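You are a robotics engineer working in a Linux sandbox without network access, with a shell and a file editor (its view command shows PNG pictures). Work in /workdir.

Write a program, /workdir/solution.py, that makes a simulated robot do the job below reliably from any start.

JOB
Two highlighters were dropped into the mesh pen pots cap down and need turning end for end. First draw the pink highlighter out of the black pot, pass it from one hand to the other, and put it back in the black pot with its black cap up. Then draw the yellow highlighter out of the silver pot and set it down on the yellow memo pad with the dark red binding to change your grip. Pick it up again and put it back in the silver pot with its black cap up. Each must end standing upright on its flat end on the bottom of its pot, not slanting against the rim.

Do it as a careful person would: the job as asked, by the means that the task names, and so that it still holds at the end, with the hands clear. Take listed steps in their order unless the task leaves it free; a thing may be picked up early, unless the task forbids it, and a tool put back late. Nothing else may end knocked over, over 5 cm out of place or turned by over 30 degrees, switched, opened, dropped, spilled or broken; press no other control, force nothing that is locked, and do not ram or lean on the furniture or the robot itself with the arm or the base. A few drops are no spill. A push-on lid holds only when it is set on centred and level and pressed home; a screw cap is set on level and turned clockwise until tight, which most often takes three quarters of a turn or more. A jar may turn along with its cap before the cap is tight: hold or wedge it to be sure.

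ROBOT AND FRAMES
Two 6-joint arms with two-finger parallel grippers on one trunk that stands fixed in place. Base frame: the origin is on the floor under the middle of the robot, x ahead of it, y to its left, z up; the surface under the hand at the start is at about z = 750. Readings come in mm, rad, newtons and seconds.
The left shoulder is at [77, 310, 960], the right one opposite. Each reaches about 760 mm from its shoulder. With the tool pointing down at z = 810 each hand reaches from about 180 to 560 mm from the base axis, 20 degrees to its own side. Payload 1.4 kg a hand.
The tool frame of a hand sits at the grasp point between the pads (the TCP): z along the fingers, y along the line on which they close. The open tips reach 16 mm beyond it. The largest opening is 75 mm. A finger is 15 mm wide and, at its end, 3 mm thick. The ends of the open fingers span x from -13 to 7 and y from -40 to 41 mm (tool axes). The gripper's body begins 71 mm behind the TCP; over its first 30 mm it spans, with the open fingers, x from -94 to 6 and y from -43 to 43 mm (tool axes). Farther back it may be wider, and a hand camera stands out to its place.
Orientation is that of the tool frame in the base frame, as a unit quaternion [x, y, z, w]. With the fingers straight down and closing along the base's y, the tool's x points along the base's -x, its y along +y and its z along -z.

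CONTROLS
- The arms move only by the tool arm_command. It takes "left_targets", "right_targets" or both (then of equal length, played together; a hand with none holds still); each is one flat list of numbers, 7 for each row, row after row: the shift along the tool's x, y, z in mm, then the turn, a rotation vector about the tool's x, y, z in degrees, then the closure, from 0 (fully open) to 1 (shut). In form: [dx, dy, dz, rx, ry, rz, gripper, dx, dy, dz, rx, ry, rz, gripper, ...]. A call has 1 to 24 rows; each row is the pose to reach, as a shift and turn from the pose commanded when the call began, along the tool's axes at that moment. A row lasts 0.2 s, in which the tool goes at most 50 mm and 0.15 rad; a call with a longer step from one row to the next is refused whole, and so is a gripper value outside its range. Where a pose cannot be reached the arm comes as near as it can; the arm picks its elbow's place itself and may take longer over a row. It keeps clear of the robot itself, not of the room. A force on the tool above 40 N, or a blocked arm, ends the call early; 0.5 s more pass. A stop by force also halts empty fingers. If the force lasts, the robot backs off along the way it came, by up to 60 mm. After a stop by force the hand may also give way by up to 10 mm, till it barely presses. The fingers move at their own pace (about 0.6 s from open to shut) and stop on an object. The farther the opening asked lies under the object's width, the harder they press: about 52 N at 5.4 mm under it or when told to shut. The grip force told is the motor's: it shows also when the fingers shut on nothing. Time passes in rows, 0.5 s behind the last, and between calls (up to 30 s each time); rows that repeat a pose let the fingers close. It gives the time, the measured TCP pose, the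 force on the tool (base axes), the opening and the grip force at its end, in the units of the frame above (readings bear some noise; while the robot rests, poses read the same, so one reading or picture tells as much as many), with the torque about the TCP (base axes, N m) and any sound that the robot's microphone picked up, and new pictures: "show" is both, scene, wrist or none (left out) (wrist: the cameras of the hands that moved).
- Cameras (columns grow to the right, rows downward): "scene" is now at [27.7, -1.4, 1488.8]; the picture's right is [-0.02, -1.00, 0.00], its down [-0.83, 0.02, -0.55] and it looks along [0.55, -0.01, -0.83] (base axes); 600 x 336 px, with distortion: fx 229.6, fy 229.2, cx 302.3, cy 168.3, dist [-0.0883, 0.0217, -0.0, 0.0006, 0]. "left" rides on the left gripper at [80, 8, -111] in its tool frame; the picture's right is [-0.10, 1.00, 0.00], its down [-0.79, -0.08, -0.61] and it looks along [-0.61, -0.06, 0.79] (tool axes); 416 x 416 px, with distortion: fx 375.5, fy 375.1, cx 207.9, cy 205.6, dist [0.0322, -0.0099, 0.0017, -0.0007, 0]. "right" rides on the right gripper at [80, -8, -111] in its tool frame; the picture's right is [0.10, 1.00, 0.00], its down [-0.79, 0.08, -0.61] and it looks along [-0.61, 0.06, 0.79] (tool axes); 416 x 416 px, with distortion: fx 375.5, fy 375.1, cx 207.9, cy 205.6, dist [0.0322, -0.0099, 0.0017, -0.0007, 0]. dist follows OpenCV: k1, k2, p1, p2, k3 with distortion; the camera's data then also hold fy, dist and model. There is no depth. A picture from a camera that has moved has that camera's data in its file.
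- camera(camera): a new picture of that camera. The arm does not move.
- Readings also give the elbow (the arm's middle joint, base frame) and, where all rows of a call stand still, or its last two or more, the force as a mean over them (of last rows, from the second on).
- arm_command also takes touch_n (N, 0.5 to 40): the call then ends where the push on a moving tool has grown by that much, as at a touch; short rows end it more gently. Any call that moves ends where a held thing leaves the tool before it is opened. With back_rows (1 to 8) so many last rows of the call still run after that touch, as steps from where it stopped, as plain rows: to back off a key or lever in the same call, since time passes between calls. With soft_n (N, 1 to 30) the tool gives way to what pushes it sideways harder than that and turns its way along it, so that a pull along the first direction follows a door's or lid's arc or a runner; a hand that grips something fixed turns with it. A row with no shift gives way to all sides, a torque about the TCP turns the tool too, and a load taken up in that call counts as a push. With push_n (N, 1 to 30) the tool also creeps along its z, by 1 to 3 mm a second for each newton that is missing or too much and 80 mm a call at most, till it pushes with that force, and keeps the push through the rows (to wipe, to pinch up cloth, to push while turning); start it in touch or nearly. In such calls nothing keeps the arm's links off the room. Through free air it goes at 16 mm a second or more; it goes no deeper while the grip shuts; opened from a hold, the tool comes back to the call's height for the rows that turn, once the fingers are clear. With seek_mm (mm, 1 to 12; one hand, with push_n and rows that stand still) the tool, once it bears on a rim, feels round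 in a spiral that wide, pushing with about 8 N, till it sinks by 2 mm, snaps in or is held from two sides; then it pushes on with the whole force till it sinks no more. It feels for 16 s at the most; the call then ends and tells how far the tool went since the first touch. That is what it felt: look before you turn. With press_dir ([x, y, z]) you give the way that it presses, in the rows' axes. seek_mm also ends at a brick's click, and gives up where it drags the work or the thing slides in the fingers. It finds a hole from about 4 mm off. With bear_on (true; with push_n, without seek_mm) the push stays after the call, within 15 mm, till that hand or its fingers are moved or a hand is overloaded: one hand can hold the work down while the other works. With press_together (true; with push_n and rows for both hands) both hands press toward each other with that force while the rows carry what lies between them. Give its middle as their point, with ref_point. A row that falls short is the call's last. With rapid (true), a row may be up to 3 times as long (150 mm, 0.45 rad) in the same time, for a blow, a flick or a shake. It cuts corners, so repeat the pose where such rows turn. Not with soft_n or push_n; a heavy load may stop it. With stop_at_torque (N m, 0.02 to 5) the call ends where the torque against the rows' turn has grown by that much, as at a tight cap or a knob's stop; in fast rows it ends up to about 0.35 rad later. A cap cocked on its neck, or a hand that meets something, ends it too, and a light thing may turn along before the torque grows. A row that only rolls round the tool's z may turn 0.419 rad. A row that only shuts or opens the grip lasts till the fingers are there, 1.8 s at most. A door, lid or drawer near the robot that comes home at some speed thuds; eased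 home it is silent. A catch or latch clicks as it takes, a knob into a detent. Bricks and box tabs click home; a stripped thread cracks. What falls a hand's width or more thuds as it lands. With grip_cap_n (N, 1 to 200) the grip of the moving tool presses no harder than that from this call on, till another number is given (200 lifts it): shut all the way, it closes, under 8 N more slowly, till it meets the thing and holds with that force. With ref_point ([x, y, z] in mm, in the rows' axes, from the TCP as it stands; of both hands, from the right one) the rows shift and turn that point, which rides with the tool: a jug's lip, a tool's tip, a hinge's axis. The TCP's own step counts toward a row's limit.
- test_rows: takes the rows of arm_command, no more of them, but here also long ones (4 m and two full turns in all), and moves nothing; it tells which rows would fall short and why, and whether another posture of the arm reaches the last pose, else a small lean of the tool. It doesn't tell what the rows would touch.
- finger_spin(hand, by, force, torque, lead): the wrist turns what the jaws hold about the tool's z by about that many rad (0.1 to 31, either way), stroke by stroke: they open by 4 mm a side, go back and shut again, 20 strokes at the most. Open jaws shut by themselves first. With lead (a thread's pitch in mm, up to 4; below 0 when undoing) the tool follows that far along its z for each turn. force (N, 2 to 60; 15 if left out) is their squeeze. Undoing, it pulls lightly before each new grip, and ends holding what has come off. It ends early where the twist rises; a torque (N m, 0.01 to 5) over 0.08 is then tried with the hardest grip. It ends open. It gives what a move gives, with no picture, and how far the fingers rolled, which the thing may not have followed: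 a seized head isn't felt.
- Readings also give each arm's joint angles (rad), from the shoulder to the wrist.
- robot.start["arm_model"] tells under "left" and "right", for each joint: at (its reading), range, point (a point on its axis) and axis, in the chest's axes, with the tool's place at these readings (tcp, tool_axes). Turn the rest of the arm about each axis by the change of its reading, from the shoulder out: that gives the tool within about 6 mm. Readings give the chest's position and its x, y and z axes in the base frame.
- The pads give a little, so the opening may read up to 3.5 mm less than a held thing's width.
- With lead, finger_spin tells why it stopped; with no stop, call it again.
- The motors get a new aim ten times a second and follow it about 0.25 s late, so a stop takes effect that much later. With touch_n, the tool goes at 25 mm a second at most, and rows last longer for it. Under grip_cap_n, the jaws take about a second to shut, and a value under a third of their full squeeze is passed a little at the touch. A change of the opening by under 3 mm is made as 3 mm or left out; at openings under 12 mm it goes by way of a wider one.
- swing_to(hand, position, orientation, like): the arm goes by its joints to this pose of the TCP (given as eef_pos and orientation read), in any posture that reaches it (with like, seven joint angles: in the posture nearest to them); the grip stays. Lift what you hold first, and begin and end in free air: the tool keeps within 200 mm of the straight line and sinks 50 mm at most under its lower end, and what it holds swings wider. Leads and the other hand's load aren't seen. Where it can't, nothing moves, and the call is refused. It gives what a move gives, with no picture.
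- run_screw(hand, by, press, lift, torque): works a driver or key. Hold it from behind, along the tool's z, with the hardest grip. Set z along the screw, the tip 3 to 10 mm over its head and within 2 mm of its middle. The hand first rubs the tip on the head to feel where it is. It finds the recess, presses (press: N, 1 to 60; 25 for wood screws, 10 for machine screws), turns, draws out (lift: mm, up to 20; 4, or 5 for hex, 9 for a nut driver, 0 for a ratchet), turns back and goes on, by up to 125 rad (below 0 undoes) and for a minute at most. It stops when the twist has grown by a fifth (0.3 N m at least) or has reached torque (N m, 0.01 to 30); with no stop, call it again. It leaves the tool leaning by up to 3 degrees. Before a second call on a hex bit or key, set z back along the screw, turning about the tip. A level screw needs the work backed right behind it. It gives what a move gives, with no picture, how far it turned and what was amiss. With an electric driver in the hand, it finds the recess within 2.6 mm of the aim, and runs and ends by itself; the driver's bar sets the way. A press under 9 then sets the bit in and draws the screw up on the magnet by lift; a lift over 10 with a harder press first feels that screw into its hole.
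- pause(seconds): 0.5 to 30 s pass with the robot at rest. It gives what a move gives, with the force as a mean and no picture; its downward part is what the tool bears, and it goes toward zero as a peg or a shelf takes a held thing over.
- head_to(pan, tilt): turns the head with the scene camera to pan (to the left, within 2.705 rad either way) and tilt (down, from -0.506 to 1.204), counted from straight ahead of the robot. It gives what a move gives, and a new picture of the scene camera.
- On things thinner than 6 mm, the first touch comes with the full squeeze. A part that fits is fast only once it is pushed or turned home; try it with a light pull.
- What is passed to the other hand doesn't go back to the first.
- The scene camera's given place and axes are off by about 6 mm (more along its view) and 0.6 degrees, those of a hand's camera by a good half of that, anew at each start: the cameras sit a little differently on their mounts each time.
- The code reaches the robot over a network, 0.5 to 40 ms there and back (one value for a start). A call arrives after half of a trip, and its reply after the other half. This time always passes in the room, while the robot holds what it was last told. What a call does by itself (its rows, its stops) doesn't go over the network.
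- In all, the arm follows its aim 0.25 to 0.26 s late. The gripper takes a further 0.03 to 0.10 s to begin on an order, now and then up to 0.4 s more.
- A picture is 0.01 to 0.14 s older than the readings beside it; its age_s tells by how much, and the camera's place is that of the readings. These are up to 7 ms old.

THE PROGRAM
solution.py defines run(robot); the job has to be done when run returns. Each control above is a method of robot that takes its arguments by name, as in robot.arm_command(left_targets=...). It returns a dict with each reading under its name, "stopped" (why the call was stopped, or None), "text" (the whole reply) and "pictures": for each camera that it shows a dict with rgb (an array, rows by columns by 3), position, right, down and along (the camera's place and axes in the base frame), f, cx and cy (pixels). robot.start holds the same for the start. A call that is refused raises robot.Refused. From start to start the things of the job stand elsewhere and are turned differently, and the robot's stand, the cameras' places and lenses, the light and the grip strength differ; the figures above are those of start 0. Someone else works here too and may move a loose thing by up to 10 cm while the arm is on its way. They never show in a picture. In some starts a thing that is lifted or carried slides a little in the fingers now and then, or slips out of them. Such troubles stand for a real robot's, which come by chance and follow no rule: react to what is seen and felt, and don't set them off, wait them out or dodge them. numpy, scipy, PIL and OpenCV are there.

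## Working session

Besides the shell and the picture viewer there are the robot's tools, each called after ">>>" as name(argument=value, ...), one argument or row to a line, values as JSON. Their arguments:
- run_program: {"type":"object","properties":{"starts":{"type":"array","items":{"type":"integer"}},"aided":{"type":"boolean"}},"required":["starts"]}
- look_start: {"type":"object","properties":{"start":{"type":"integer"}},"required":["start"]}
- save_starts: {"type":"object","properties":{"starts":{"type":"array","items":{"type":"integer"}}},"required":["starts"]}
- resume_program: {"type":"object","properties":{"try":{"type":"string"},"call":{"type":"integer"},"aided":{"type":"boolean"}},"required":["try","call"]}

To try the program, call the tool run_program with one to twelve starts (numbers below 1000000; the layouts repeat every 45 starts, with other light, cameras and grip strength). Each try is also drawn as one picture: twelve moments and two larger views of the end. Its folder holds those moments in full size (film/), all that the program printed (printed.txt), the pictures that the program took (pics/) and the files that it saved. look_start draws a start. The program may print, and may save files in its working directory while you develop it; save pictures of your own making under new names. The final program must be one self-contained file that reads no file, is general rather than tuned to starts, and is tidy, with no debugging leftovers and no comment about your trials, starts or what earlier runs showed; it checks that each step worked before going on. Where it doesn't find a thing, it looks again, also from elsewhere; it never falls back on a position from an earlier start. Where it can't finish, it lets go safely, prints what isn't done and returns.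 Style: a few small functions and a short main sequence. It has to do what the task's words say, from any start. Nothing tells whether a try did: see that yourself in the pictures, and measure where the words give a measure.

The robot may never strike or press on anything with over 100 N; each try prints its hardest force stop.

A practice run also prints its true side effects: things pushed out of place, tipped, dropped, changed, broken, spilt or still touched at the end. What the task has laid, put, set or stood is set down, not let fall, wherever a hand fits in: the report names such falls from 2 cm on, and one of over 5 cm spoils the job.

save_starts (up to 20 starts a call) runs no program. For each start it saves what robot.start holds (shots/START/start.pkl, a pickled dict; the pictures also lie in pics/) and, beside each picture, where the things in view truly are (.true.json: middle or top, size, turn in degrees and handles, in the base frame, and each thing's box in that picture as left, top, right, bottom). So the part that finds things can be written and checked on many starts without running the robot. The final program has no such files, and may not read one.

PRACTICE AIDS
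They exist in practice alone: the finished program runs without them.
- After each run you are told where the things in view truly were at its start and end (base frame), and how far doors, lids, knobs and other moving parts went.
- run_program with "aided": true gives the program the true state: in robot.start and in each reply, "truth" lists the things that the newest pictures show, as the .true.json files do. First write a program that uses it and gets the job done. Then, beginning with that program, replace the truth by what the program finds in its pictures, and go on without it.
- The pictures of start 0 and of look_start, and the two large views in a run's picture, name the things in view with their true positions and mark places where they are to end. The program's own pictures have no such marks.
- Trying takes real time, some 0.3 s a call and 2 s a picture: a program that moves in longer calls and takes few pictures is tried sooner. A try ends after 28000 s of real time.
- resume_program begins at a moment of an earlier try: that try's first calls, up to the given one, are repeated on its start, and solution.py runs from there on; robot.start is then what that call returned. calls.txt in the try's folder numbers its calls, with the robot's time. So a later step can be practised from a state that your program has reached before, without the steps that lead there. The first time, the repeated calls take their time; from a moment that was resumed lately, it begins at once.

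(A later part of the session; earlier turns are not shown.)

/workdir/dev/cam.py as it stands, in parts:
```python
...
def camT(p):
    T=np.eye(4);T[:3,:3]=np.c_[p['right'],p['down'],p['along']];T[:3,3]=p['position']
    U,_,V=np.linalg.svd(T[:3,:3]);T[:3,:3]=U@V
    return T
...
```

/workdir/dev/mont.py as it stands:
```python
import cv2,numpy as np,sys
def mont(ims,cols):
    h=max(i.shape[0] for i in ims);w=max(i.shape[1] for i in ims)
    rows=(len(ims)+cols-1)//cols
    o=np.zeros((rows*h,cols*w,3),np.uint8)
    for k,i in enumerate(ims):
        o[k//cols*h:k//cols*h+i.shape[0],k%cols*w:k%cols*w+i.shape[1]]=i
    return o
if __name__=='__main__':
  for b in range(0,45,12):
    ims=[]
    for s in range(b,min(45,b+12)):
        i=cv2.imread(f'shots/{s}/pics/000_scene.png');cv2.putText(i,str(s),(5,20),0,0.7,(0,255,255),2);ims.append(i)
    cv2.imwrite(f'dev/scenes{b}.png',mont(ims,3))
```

```bash
cd /workdir/dev; mkdir -p src; cat > src/a_geometry.py <<'E'
"""Turn two highlighters end for end in their pen pots.

The hand cameras first calibrate both arms on the pad and the pots. Each highlighter is then
taken through its steps one at a time, and every step starts from what is seen and felt.
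Lengths are in mm and angles in rad; poses are 4x4 matrices, or arrays of them, in the base frame.
"""
import cv2
import numpy as np
from scipy.spatial.distance import cdist
from scipy.spatial.transform import Rotation

X, Y, Z = np.eye(3)
DEG = np.pi / 180
TABLE = 750.0
PAD_HALF, PAD_TOP, BINDING = np.array([52.5, 74.0]), 8.0, 22.2  # the binding lies along +y
POT_FLOOR, POT_RIM, POT_WALL = 4.0, 98.0, 38.5
PEN_LENGTH, PEN_BARREL, PEN_RADIUS = 128.5, 92.5, 7.5  # z runs from the flat end to the cap
POT_OF = {"pink": "black pot", "yellow": "silver pot"}


class Setback(Exception):
    """A step did not work."""


# ---------------------------------------------------------------- geometry

def norm(v):
    return np.linalg.norm(v, axis=-1)


def unit(v):
    return v / np.maximum(norm(v), 1e-9)[..., None]


def along(amount, axis):
    return np.asarray(amount, float)[..., None] * axis


def circle(n):
    angle = np.arange(n) * 2 * np.pi / n
    return along(np.cos(angle), X) + along(np.sin(angle), Y)


def grid(*axes):
    return np.stack(np.meshgrid(*axes, indexing="ij"), -1).reshape(-1, len(axes)).astype(float)


def rigid(shift=(0, 0, 0), turn=(0, 0, 0)):
    """Poses from shifts and rotation vectors."""
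    shift, turn = np.broadcast_arrays(shift, turn)
    pose = np.zeros(shift.shape[:-1] + (4, 4))
    rotation = Rotation.from_rotvec(np.array(turn, float).reshape(-1, 3)).as_matrix()
    pose[..., :3, :3] = rotation.reshape(shift.shape[:-1] + (3, 3))
    pose[..., :3, 3], pose[..., 3, 3] = shift, 1
    return pose


def spins(n):
    return rigid(turn=along(np.arange(n) * 2 * np.pi / n, Z))


def frame(origin, z, near_x=(0.8, 0.6, 0.01)):
    """Poses from an origin and a z axis, with x as near as it can be to near_x."""
    origin, z, near_x = np.broadcast_arrays(origin, unit(z), near_x)
    y = unit(np.cross(z, near_x))
    pose = rigid(origin)
    pose[..., :3, :3] = np.stack([np.cross(y, z), y, z], -1)
    return pose


def inverse(pose):
    return np.linalg.inv(pose)


def apply(pose, points):
    return points @ pose[..., :3, :3].swapaxes(-1, -2) + pose[..., None, :3, 3]


def between(a, b):
    """Shift and rotation vector that lead from a to b, in the axes of a."""
    step = inverse(a) @ b
    return np.concatenate([step[..., :3, 3], Rotation.from_matrix(step[..., :3, :3]).as_rotvec()], -1)


def pen_point(pen, distance=PEN_LENGTH / 2):
    return pen[..., :3, 3] + distance * pen[..., :3, 2]


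def minimise(misfit, x, sigma, outlier, steps=3):
    """Gauss-Newton with a Cauchy loss, and a Gaussian prior around zero."""
    for _ in range(steps):
        r = misfit(x)
        jacobian = np.stack([misfit(x + dx) - r for dx in np.diag(sigma * 1e-3)], 1) * 1e3
        weighted = jacobian.T / (1 + (r / outlier) ** 2)
        x = x - sigma * np.linalg.solve(weighted @ jacobian + np.eye(len(x)), weighted @ r + x / sigma)
    return x


E
cat > src/b_vision.py <<'E'
# ---------------------------------------------------------------- vision

WOOD = np.float32([100, 78, 42])
# For each thing: a feature of (r, g, b) that rises across its edge, from outside to inside.
EDGE = {
    "pink": lambda r, g, b: np.clip(np.minimum(r - g, 0.3 * r + 0.7 * b - g), 0, 60),
    "yellow": lambda r, g, b: np.clip(g - 1.4 * b - 0.2 * r, 0, 60),
    "pad": lambda r, g, b: g / 2,
    "black pot": lambda r, g, b: -np.clip(np.maximum(r - b, 0.8 * (g - 110)), -25, 90),
    "silver pot": lambda r, g, b: -np.clip(r - b, -25, 90),
    "fingers": lambda r, g, b: -np.maximum(r - b, g - 90).clip(None, 50),
}
# For each surface: margins by which (r, g, b), as shares of their sum s, pass for its colour.
COLOUR = {
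    "pink": lambda r, g, b, s: [(r - g - 0.07) / 0.05, (b - g - 0.04) / 0.03, (s - 90) / 40],
    "yellow": lambda r, g, b, s: [(0.21 - b) / 0.04, (g - 0.86 * r) / 0.02, (1.15 * r - g) / 0.02, (s - 130) / 40],
    "pad": lambda r, g, b, s: [(0.29 - b) / 0.02, (b - 0.16) / 0.02, (g - 0.9 * r) / 0.02, (s - 260) / 50],
    "binding": lambda r, g, b, s: [(r - g - 0.08) / 0.04, (b - 0.8 * g) / 0.03],
    "dark": lambda r, g, b, s: [(150 - s) / 50],
    "black pot": lambda r, g, b, s: [(b - 0.26) / 0.05, (230 - s) / 60],
    "silver pot": lambda r, g, b, s: [(b - 0.27) / 0.05, (s - 180) / 50, (600 - s) / 60],
}


def camera_pose(picture):
    return frame(picture["position"], np.array(picture["along"], float), picture["right"])


def white_balance(rgb):
    """Channel gains that give the desk its usual colour, or None if little of it shows."""
    soft = cv2.blur(rgb.astype(np.float32), (5, 5))
    r, g, b = cv2.split(soft)
    wood = (r > 1.7 * b) & (r > 1.15 * g) & (r < 1.8 * g) & (r > 35)
    return WOOD / np.median(soft[wood], 0) if wood.mean() > 0.06 else None


class View:
    """A colour-balanced picture, with the pose that it was taken from."""

    def __init__(self, picture, pose, gains):
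        self.picture, self.pose = picture, pose
        self.image = picture["rgb"].astype(np.float32) * gains
        self.hidden = np.zeros(self.image.shape[:2], np.uint8)

    def project(self, points):
        p = self.picture
        local = (points - self.pose[:3, 3]) @ self.pose[:3, :3]
        depth = np.maximum(local[..., 2], 1)
        x, y = local[..., 0] / depth, local[..., 1] / depth
        k1, k2, p1, p2, k3 = p["dist"]
        rr = np.minimum(x * x + y * y, 3)
        k = 1 + rr * (k1 + rr * (k2 + rr * k3))
        u = x * k + 2 * p1 * x * y + p2 * (rr + 2 * x * x)
        v = y * k + 2 * p2 * x * y + p1 * (rr + 2 * y * y)
        return np.stack([p["f"] * u + p["cx"], p["fy"] * v + p["cy"]], -1)

    def hide(self, points):
        """Mark the hull of these points as covered."""
        hull = cv2.convexHull(self.project(points).clip(-2000, 2000).astype(np.int32))
        cv2.fillConvexPoly(self.hidden, hull, 1)

    def read(self, plane, pixels):
        """Values at the pixels; NaN outside the picture and where it is covered."""
        where = pixels.reshape(-1, pixels.shape[-2], 2).astype(np.float32)
        plane = np.where(self.hidden, np.float32(np.nan), plane)
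        return cv2.remap(plane, where, None, cv2.INTER_LINEAR, borderValue=np.nan).reshape(pixels.shape[:-1])

    def likeness(self, name, points):
        """How well the colour at the points fits, from -1 to 1; 0 where they are not seen."""
        soft = cv2.GaussianBlur(self.image, (0, 0), self.picture["f"] / 300)
        total = soft.sum(-1) + 1
        margin = np.min(COLOUR[name](*cv2.split(soft / total[..., None]), total), 0)
        plane = cv2.GaussianBlur(margin.clip(-1, 1), (0, 0), 1)
        parts = np.array_split(points, len(points) // 8000 + 1)
        return np.nan_to_num(np.concatenate([self.read(plane, self.project(part)) for part in parts]))

    def edges(self, name, points, outward, reach):
        """The strongest edge within reach of each outline point: pixel, normal and weight."""
        pixel = self.project(points)
        tangent = unit(self.project(points + 0.5 * unit(np.cross(outward, points - self.pose[:3, 3]))) - pixel)
        normal = tangent[:, ::-1] * [1, -1]
        normal *= np.sign(np.sum((self.project(points + 0.5 * outward) - pixel) * normal, 1))[:, None]
        steps = np.arange(-reach - 1, reach + 1.1, 0.5)
        plane = cv2.GaussianBlur(EDGE[name](*cv2.split(self.image)), (0, 0), 0.7)
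        line = pixel[:, None] + steps[:, None] * normal[:, None]
        profile = np.mean([self.read(plane, line + k * tangent[:, None]) for k in range(-2, 3)], 0)
        drop, steps = np.nan_to_num(profile[:, :-2] - profile[:, 2:]), steps[1:-1]
        best = np.argmax(drop * np.exp(-0.5 * (steps / reach) ** 2), 1).clip(1, len(steps) - 2)
        a, b, c = (drop[np.arange(len(best)), best + k] for k in (-1, 0, 1))
        offset = steps[best] + np.clip(0.25 * (a - c) / np.minimum(a - 2 * b + c, -1e-6), -0.5, 0.5)
        return pixel + offset[:, None] * normal, normal, np.clip((b - 2) / 8, 0, 1)


# An outline is a list of (points, outward directions) in the thing's axes, as seen from an eye.

def silhouette(points, tangent, outward, eye):
    normal = unit(np.cross(tangent, points - eye))
    return points, normal * np.sign(np.sum(normal * outward, -1))[:, None]


def band(eye, radius, height, half_width, half_height, n, sense=1):
    radial = circle(n)
    points, normal = silhouette(radius * radial + height * Z, np.cross(Z, radial), sense * radial, eye)
    across = np.tanh(4 * np.sum(normal * radial, 1))[:, None] * radial
    return points + half_width * across + along(half_height * np.tanh(4 * normal[:, 2]), Z), normal


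def flanks(eye, radius, heights):
    distance = norm(eye[:2])
    if distance < 1.2 * radius:
        return []
    angles = np.arctan2(eye[1], eye[0]) + np.arccos(radius / distance) * np.array([-1, 1])
    sides = along(np.cos(angles), X) + along(np.sin(angles), Y)
    return [(radius * side + along(heights, Z), np.tile(side, (len(heights), 1))) for side in sides]


def pot_outline(eye):
    return [band(eye, 39.4, 92.6, 1.65, 3.15, 60), band(eye, 39.4, 92.6, 1.65, 3.15, 40, -1),
            band(eye, 40.0, 4.2, 1.3, 4.2, 60)] + flanks(eye, 39.7, np.linspace(15, 82, 10))


def pad_outline(eye):
    corners = np.c_[[[1, 1], [-1, 1], [-1, -1], [1, -1]] * PAD_HALF, [PAD_TOP] * 4]
    corners[:2, 1] -= BINDING
    return [silhouette(np.linspace(a, b, 22)[1:-1], b - a, np.cross(b - a, Z), eye)
            for a, b in zip(corners, np.roll(corners, -1, 0))]


def pen_outline(eye):
    outline = flanks(eye, PEN_RADIUS, np.linspace(3, PEN_BARREL - 3, 22))
    radial = circle(24)
    facing = radial @ unit(eye * [1, 1, 0])
    foot = radial[facing * np.sign(eye[2]) > 0.4]
    collar = radial[facing > 0.4]
    outline.append(silhouette(PEN_RADIUS * foot, np.cross(Z, foot), -Z, eye))
    outline.append(silhouette(PEN_RADIUS * collar + PEN_BARREL * Z, np.cross(Z, collar), Z, eye))
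    return outline


def finger_outline(eye):
    outline = []
    for mirror in ([1, 1, 1], [1, -1, 1]):
        for a, b, outward in (([7, 40.5, 15], [7, 43, 0], Y), ([-5, 37.5, 14], [-22, 37.5, -3], -Y),
                              ([7, 38.3, 16], [7, 39.7, 16], Z)):
            points = np.linspace(a, b, 10) * mirror
            outline.append(silhouette(points, points[-1] - points[0], outward * mirror, eye))
    return outline


def fit(views, name, outline, pose, axes, sigma, slack=0.1, reaches=(8, 5, 3, 2, 2)):
    """Move a pose until its outline lies on the edges in the views.

    It shifts and turns in the given axes, by about sigma at most; slack is how much too wide or
    narrow things may look, in pixels. Also gives the share of the outline that lies on an edge.
    """
    sigma = np.r_[sigma, np.tile([1.5, 1.5, 1.5, slack], len(views))]
    sigma[6:9] = 1e-3
    x, local = np.zeros(len(sigma)), inverse(axes) @ pose

    def seen(x, k):
        return rigid(x[6 + 4 * k:9 + 4 * k]) @ axes @ rigid(x[:3], x[3:6]) @ local

    def gaps(x):
        return np.concatenate([np.sum((view.project(apply(seen(x, k), points)) - pixel) * normal, 1) + x[9 + 4 * k]
                               for k, (view, points, pixel, normal, _) in enumerate(found)])

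    for reach in reaches:
        found = []
        for k, view in enumerate(views):
            now = seen(x, k)
            points, outward = map(np.vstack, zip(*outline((inverse(now) @ view.pose)[:3, 3])))
            found.append((view, points, *view.edges(name, apply(now, points), outward @ now[:3, :3].T, reach)))
        weight = np.concatenate([entry[-1] for entry in found])
        x = minimise(lambda x: weight * gaps(x), x, sigma, reach / 4)
    return seen(x, 0), np.mean(weight * (abs(gaps(x)) < 1))


def probes(name):
    """Points in a thing's axes, each set with a colour and how much it counts for or against."""
    if name in POT_OF:
        return [(name, along(np.linspace(4, 88, 12), Z), 1.0), (name, along([-14, 104], Z), -0.3),
                ("dark", along([104, 113, 122], Z), 0.25)]
    if name == "pad":
        around = np.r_[grid([-62, 62], [-60, -10, 40], [0]), grid([-40, 0, 40], [-84, 62], [0])]
        return [("pad", grid([-44, 0, 44], [-66, -10, 44], [PAD_TOP]), 0.4), ("pad", around, -0.3),
                ("binding", grid([-42, 0, 42], [63], [PAD_TOP]), 0.3)]
    return [(name, 39.4 * circle(32) + 92.6 * Z, 0.7), (name, 46 * circle(32) + 92.6 * Z, -0.4),
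            (name, 34 * circle(12) + 4 * Z, 0.4), (name, 50 * circle(12), -0.3)]


def best_match(views, name, poses):
    """The pose whose colours fit the views best, and its score (about 1 at best)."""
    score = sum(weight * view.likeness(colour, apply(poses, points)).mean(1)
                for view in views for colour, points, weight in probes(name)) / len(views)
    return poses[score.argmax()], score.max()


def desk_points(step, height):
    return grid(np.arange(150, 800, step), np.arange(-480, 480, step), [TABLE + height])


def coloured(view, name, points):
    """The points that show this colour; the best 500 at most."""
    likeness = view.likeness(name, points[:, None])[:, 0]
    best = np.argsort(-likeness)[:500]
    return points[best[likeness[best] > 0]]


E
cat > build.sh <<'E'
cat /workdir/dev/src/*.py > /workdir/dev/core.py
E
sh build.sh
cat > v1.py <<'E'
from core import *
import pickle
from mont import mont
def V(p):
    g=white_balance(p['rgb']);return View(p,camera_pose(p),g if g is not None else np.float32([1,1,1]))
def cls(v,name):
    soft=cv2.GaussianBlur(v.image,(0,0),v.picture['f']/300);t=soft.sum(-1)+1
    return np.min(COLOUR[name](*cv2.split(soft/t[...,None]),t),0).clip(-1,1)
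def paint(v):
    out=np.zeros_like(v.image)+60
    for n,c in(('black pot',(0,0,0)),('silver pot',(200,200,200)),('pad',(0,160,0)),('binding',(0,0,160)),('pink',(255,0,255)),('yellow',(0,255,255))):
        a=((cls(v,n)+1)/2)[...,None];out=out*(1-a)+a*np.array(c)
    return out.astype(np.uint8)
if __name__=='__main__':
    log=pickle.load(open('../runs/006_start0/log.pkl','rb'));P=[p for r in log for p in r['pictures'].values()]
    ld=lambda s,c:pickle.load(open(f'../shots/{s}/start.pkl','rb'))['pictures'][c]
    L=[P[4],P[6],P[9],P[10],P[12],ld(11,'right'),ld(2,'right'),ld(8,'right'),ld(2,'left'),ld(15,'left')]
    a=mont([cv2.resize(paint(V(p)),None,fx=.8,fy=.8,interpolation=cv2.INTER_AREA) for p in L],5)
    b=mont([paint(V(ld(s,'scene')))[20:270,30:570] for s in(1,4,5,9,13,20)],3)
    cv2.imwrite('z.png',np.vstack([a[:,:1620],b]))
E
python3 v1.py
```

```text
(no output)
```

View /workdir/dev/z.png

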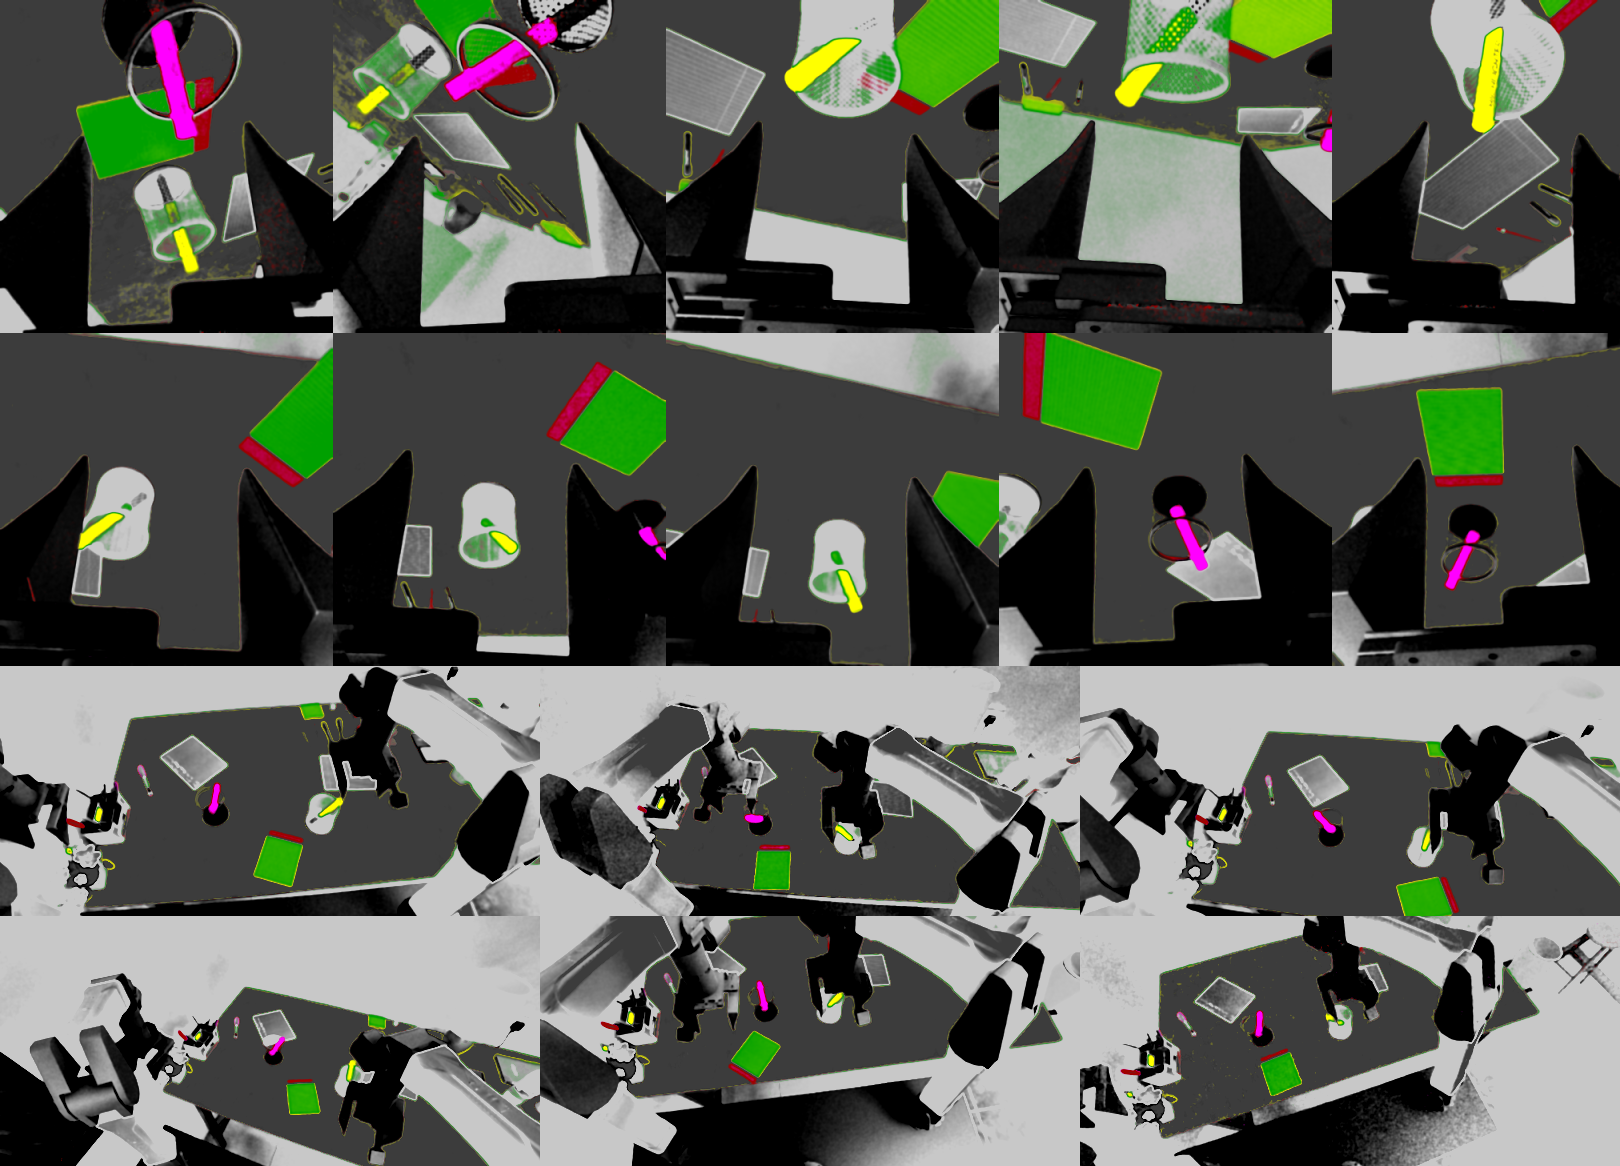

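```bash
cd /workdir; ls; ls dev dev/src runs; cat dev/build.sh; cat dev/src/a_geometry.py
```

```text
dev
pics
runs
shots
solution.py
start0
dev:
__pycache__
build.sh
cal.pkl
cam.py
col.py
core.py
g.py
kin.py
kin0.py
l0.png
mm.py
mock.py
mont.py
mv.py
potdata.pkl
r0.png
scenes0.png
scenes12.png
scenes24.png
scenes36.png
src
summ.py
summ.txt
summ2.py
t1.py
t2.py
t3.py
t4.py
t5.py
t6.py
v1.py
vis.py
z.png

dev/src:
a_geometry.py
b_vision.py

runs:
002_start1
005_start0
006_start0
007_start16
007_start27
007_start42
007_start7
008_start16
008_start27
008_start7
cat /workdir/dev/src/*.py > /workdir/dev/core.py
"""Turn two highlighters end for end in their pen pots.

The hand cameras first calibrate both arms on the pad and the pots. Each highlighter is then
taken through its steps one at a time, and every step starts from what is seen and felt.
Lengths are in mm and angles in rad; poses are 4x4 matrices, or arrays of them, in the base frame.
"""
import cv2
import numpy as np
from scipy.spatial.distance import cdist
from scipy.spatial.transform import Rotation

X, Y, Z = np.eye(3)
DEG = np.pi / 180
TABLE = 750.0
PAD_HALF, PAD_TOP, BINDING = np.array([52.5, 74.0]), 8.0, 22.2  # the binding lies along +y
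POT_FLOOR, POT_RIM, POT_WALL = 4.0, 98.0, 38.5
PEN_LENGTH, PEN_BARREL, PEN_RADIUS = 128.5, 92.5, 7.5  # z runs from the flat end to the cap
POT_OF = {"pink": "black pot", "yellow": "silver pot"}


class Setback(Exception):
    """A step did not work."""


# ---------------------------------------------------------------- geometry

def norm(v):
    return np.linalg.norm(v, axis=-1)


def unit(v):
    return v / np.maximum(norm(v), 1e-9)[..., None]


def along(amount, axis):
    return np.asarray(amount, float)[..., None] * axis


def circle(n):
    angle = np.arange(n) * 2 * np.pi / n
    return along(np.cos(angle), X) + along(np.sin(angle), Y)


def grid(*axes):
    return np.stack(np.meshgrid(*axes, indexing="ij"), -1).reshape(-1, len(axes)).astype(float)


def rigid(shift=(0, 0, 0), turn=(0, 0, 0)):
    """Poses from shifts and rotation vectors."""
    shift, turn = np.broadcast_arrays(shift, turn)
    pose = np.zeros(shift.shape[:-1] + (4, 4))
    rotation = Rotation.from_rotvec(np.array(turn, float).reshape(-1, 3)).as_matrix()
    pose[..., :3, :3] = rotation.reshape(shift.shape[:-1] + (3, 3))
    pose[..., :3, 3], pose[..., 3, 3] = shift, 1
    return pose


def spins(n):
    return rigid(turn=along(np.arange(n) * 2 * np.pi / n, Z))


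def frame(origin, z, near_x=(0.8, 0.6, 0.01)):
    """Poses from an origin and a z axis, with x as near as it can be to near_x."""
    origin, z, near_x = np.broadcast_arrays(origin, unit(z), near_x)
    y = unit(np.cross(z, near_x))
    pose = rigid(origin)
    pose[..., :3, :3] = np.stack([np.cross(y, z), y, z], -1)
    return pose


def inverse(pose):
    return np.linalg.inv(pose)


def apply(pose, points):
    return points @ pose[..., :3, :3].swapaxes(-1, -2) + pose[..., None, :3, 3]


def between(a, b):
    """Shift and rotation vector that lead from a to b, in the axes of a."""
    step = inverse(a) @ b
    return np.concatenate([step[..., :3, 3], Rotation.from_matrix(step[..., :3, :3]).as_rotvec()], -1)


def pen_point(pen, distance=PEN_LENGTH / 2):
    return pen[..., :3, 3] + distance * pen[..., :3, 2]


def minimise(misfit, x, sigma, outlier, steps=3):
    """Gauss-Newton with a Cauchy loss, and a Gaussian prior around zero."""
    for _ in range(steps):
        r = misfit(x)
        jacobian = np.stack([misfit(x + dx) - r for dx in np.diag(sigma * 1e-3)], 1) * 1e3
        weighted = jacobian.T / (1 + (r / outlier) ** 2)
        x = x - sigma * np.linalg.solve(weighted @ jacobian + np.eye(len(x)), weighted @ r + x / sigma)
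    return x
```

```bash
cd /workdir; cat dev/src/b_vision.py
```

```text
# ---------------------------------------------------------------- vision

WOOD = np.float32([100, 78, 42])
# For each thing: a feature of (r, g, b) that rises across its edge, from outside to inside.
EDGE = {
    "pink": lambda r, g, b: np.clip(np.minimum(r - g, 0.3 * r + 0.7 * b - g), 0, 60),
    "yellow": lambda r, g, b: np.clip(g - 1.4 * b - 0.2 * r, 0, 60),
    "pad": lambda r, g, b: g / 2,
    "black pot": lambda r, g, b: -np.clip(np.maximum(r - b, 0.8 * (g - 110)), -25, 90),
    "silver pot": lambda r, g, b: -np.clip(r - b, -25, 90),
    "fingers": lambda r, g, b: -np.maximum(r - b, g - 90).clip(None, 50),
}
# For each surface: margins by which (r, g, b), as shares of their sum s, pass for its colour.
COLOUR = {
    "pink": lambda r, g, b, s: [(r - g - 0.07) / 0.05, (b - g - 0.04) / 0.03, (s - 90) / 40],
    "yellow": lambda r, g, b, s: [(0.21 - b) / 0.04, (g - 0.86 * r) / 0.02, (1.15 * r - g) / 0.02, (s - 130) / 40],
    "pad": lambda r, g, b, s: [(0.29 - b) / 0.02, (b - 0.16) / 0.02, (g - 0.9 * r) / 0.02, (s - 260) / 50],
    "binding": lambda r, g, b, s: [(r - g - 0.08) / 0.04, (b - 0.8 * g) / 0.03],
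    "dark": lambda r, g, b, s: [(150 - s) / 50],
    "black pot": lambda r, g, b, s: [(b - 0.26) / 0.05, (230 - s) / 60],
    "silver pot": lambda r, g, b, s: [(b - 0.27) / 0.05, (s - 180) / 50, (600 - s) / 60],
}


def camera_pose(picture):
    return frame(picture["position"], np.array(picture["along"], float), picture["right"])


def white_balance(rgb):
    """Channel gains that give the desk its usual colour, or None if little of it shows."""
    soft = cv2.blur(rgb.astype(np.float32), (5, 5))
    r, g, b = cv2.split(soft)
    wood = (r > 1.7 * b) & (r > 1.15 * g) & (r < 1.8 * g) & (r > 35)
    return WOOD / np.median(soft[wood], 0) if wood.mean() > 0.06 else None


class View:
    """A colour-balanced picture, with the pose that it was taken from."""

    def __init__(self, picture, pose, gains):
        self.picture, self.pose = picture, pose
        self.image = picture["rgb"].astype(np.float32) * gains
        self.hidden = np.zeros(self.image.shape[:2], np.uint8)

    def project(self, points):
        p = self.picture
        local = (points - self.pose[:3, 3]) @ self.pose[:3, :3]
        depth = np.maximum(local[..., 2], 1)
        x, y = local[..., 0] / depth, local[..., 1] / depth
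        k1, k2, p1, p2, k3 = p["dist"]
        rr = np.minimum(x * x + y * y, 3)
        k = 1 + rr * (k1 + rr * (k2 + rr * k3))
        u = x * k + 2 * p1 * x * y + p2 * (rr + 2 * x * x)
        v = y * k + 2 * p2 * x * y + p1 * (rr + 2 * y * y)
        return np.stack([p["f"] * u + p["cx"], p["fy"] * v + p["cy"]], -1)

    def hide(self, points):
        """Mark the hull of these points as covered."""
        hull = cv2.convexHull(self.project(points).clip(-2000, 2000).astype(np.int32))
        cv2.fillConvexPoly(self.hidden, hull, 1)

    def read(self, plane, pixels):
        """Values at the pixels; NaN outside the picture and where it is covered."""
        where = pixels.reshape(-1, pixels.shape[-2], 2).astype(np.float32)
        plane = np.where(self.hidden, np.float32(np.nan), plane)
        return cv2.remap(plane, where, None, cv2.INTER_LINEAR, borderValue=np.nan).reshape(pixels.shape[:-1])

    def likeness(self, name, points):
        """How well the colour at the points fits, from -1 to 1; 0 where they are not seen."""
        soft = cv2.GaussianBlur(self.image, (0, 0), self.picture["f"] / 300)
        total = soft.sum(-1) + 1
        margin = np.min(COLOUR[name](*cv2.split(soft / total[..., None]), total), 0)
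        plane = cv2.GaussianBlur(margin.clip(-1, 1), (0, 0), 1)
        parts = np.array_split(points, len(points) // 8000 + 1)
        return np.nan_to_num(np.concatenate([self.read(plane, self.project(part)) for part in parts]))

    def edges(self, name, points, outward, reach):
        """The strongest edge within reach of each outline point: pixel, normal and weight."""
        pixel = self.project(points)
        tangent = unit(self.project(points + 0.5 * unit(np.cross(outward, points - self.pose[:3, 3]))) - pixel)
        normal = tangent[:, ::-1] * [1, -1]
        normal *= np.sign(np.sum((self.project(points + 0.5 * outward) - pixel) * normal, 1))[:, None]
        steps = np.arange(-reach - 1, reach + 1.1, 0.5)
        plane = cv2.GaussianBlur(EDGE[name](*cv2.split(self.image)), (0, 0), 0.7)
        line = pixel[:, None] + steps[:, None] * normal[:, None]
        profile = np.mean([self.read(plane, line + k * tangent[:, None]) for k in range(-2, 3)], 0)
        drop, steps = np.nan_to_num(profile[:, :-2] - profile[:, 2:]), steps[1:-1]
        best = np.argmax(drop * np.exp(-0.5 * (steps / reach) ** 2), 1).clip(1, len(steps) - 2)
        a, b, c = (drop[np.arange(len(best)), best + k] for k in (-1, 0, 1))
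        offset = steps[best] + np.clip(0.25 * (a - c) / np.minimum(a - 2 * b + c, -1e-6), -0.5, 0.5)
        return pixel + offset[:, None] * normal, normal, np.clip((b - 2) / 8, 0, 1)


# An outline is a list of (points, outward directions) in the thing's axes, as seen from an eye.

def silhouette(points, tangent, outward, eye):
    normal = unit(np.cross(tangent, points - eye))
    return points, normal * np.sign(np.sum(normal * outward, -1))[:, None]


def band(eye, radius, height, half_width, half_height, n, sense=1):
    radial = circle(n)
    points, normal = silhouette(radius * radial + height * Z, np.cross(Z, radial), sense * radial, eye)
    across = np.tanh(4 * np.sum(normal * radial, 1))[:, None] * radial
    return points + half_width * across + along(half_height * np.tanh(4 * normal[:, 2]), Z), normal


def flanks(eye, radius, heights):
    distance = norm(eye[:2])
    if distance < 1.2 * radius:
        return []
    angles = np.arctan2(eye[1], eye[0]) + np.arccos(radius / distance) * np.array([-1, 1])
    sides = along(np.cos(angles), X) + along(np.sin(angles), Y)
    return [(radius * side + along(heights, Z), np.tile(side, (len(heights), 1))) for side in sides]


def pot_outline(eye):
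    return [band(eye, 39.4, 92.6, 1.65, 3.15, 60), band(eye, 39.4, 92.6, 1.65, 3.15, 40, -1),
            band(eye, 40.0, 4.2, 1.3, 4.2, 60)] + flanks(eye, 39.7, np.linspace(15, 82, 10))


def pad_outline(eye):
    corners = np.c_[[[1, 1], [-1, 1], [-1, -1], [1, -1]] * PAD_HALF, [PAD_TOP] * 4]
    corners[:2, 1] -= BINDING
    return [silhouette(np.linspace(a, b, 22)[1:-1], b - a, np.cross(b - a, Z), eye)
            for a, b in zip(corners, np.roll(corners, -1, 0))]


def pen_outline(eye):
    outline = flanks(eye, PEN_RADIUS, np.linspace(3, PEN_BARREL - 3, 22))
    radial = circle(24)
    facing = radial @ unit(eye * [1, 1, 0])
    foot = radial[facing * np.sign(eye[2]) > 0.4]
    collar = radial[facing > 0.4]
    outline.append(silhouette(PEN_RADIUS * foot, np.cross(Z, foot), -Z, eye))
    outline.append(silhouette(PEN_RADIUS * collar + PEN_BARREL * Z, np.cross(Z, collar), Z, eye))
    return outline


def finger_outline(eye):
    outline = []
    for mirror in ([1, 1, 1], [1, -1, 1]):
        for a, b, outward in (([7, 40.5, 15], [7, 43, 0], Y), ([-5, 37.5, 14], [-22, 37.5, -3], -Y),
                              ([7, 38.3, 16], [7, 39.7, 16], Z)):
            points = np.linspace(a, b, 10) * mirror
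            outline.append(silhouette(points, points[-1] - points[0], outward * mirror, eye))
    return outline


def fit(views, name, outline, pose, axes, sigma, slack=0.1, reaches=(8, 5, 3, 2, 2)):
    """Move a pose until its outline lies on the edges in the views.

    It shifts and turns in the given axes, by about sigma at most; slack is how much too wide or
    narrow things may look, in pixels. Also gives the share of the outline that lies on an edge.
    """
    sigma = np.r_[sigma, np.tile([1.5, 1.5, 1.5, slack], len(views))]
    sigma[6:9] = 1e-3
    x, local = np.zeros(len(sigma)), inverse(axes) @ pose

    def seen(x, k):
        return rigid(x[6 + 4 * k:9 + 4 * k]) @ axes @ rigid(x[:3], x[3:6]) @ local

    def gaps(x):
        return np.concatenate([np.sum((view.project(apply(seen(x, k), points)) - pixel) * normal, 1) + x[9 + 4 * k]
                               for k, (view, points, pixel, normal, _) in enumerate(found)])

    for reach in reaches:
        found = []
        for k, view in enumerate(views):
            now = seen(x, k)
            points, outward = map(np.vstack, zip(*outline((inverse(now) @ view.pose)[:3, 3])))
            found.append((view, points, *view.edges(name, apply(now, points), outward @ now[:3, :3].T, reach)))
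        weight = np.concatenate([entry[-1] for entry in found])
        x = minimise(lambda x: weight * gaps(x), x, sigma, reach / 4)
    return seen(x, 0), np.mean(weight * (abs(gaps(x)) < 1))


def probes(name):
    """Points in a thing's axes, each set with a colour and how much it counts for or against."""
    if name in POT_OF:
        return [(name, along(np.linspace(4, 88, 12), Z), 1.0), (name, along([-14, 104], Z), -0.3),
                ("dark", along([104, 113, 122], Z), 0.25)]
    if name == "pad":
        around = np.r_[grid([-62, 62], [-60, -10, 40], [0]), grid([-40, 0, 40], [-84, 62], [0])]
        return [("pad", grid([-44, 0, 44], [-66, -10, 44], [PAD_TOP]), 0.4), ("pad", around, -0.3),
                ("binding", grid([-42, 0, 42], [63], [PAD_TOP]), 0.3)]
    return [(name, 39.4 * circle(32) + 92.6 * Z, 0.7), (name, 46 * circle(32) + 92.6 * Z, -0.4),
            (name, 34 * circle(12) + 4 * Z, 0.4), (name, 50 * circle(12), -0.3)]


def best_match(views, name, poses):
    """The pose whose colours fit the views best, and its score (about 1 at best)."""
    score = sum(weight * view.likeness(colour, apply(poses, points)).mean(1)
                for view in views for colour, points, weight in probes(name)) / len(views)
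    return poses[score.argmax()], score.max()


def desk_points(step, height):
    return grid(np.arange(150, 800, step), np.arange(-480, 480, step), [TABLE + height])


def coloured(view, name, points):
    """The points that show this colour; the best 500 at most."""
    likeness = view.likeness(name, points[:, None])[:, 0]
    best = np.argsort(-likeness)[:500]
    return points[best[likeness[best] > 0]]
```

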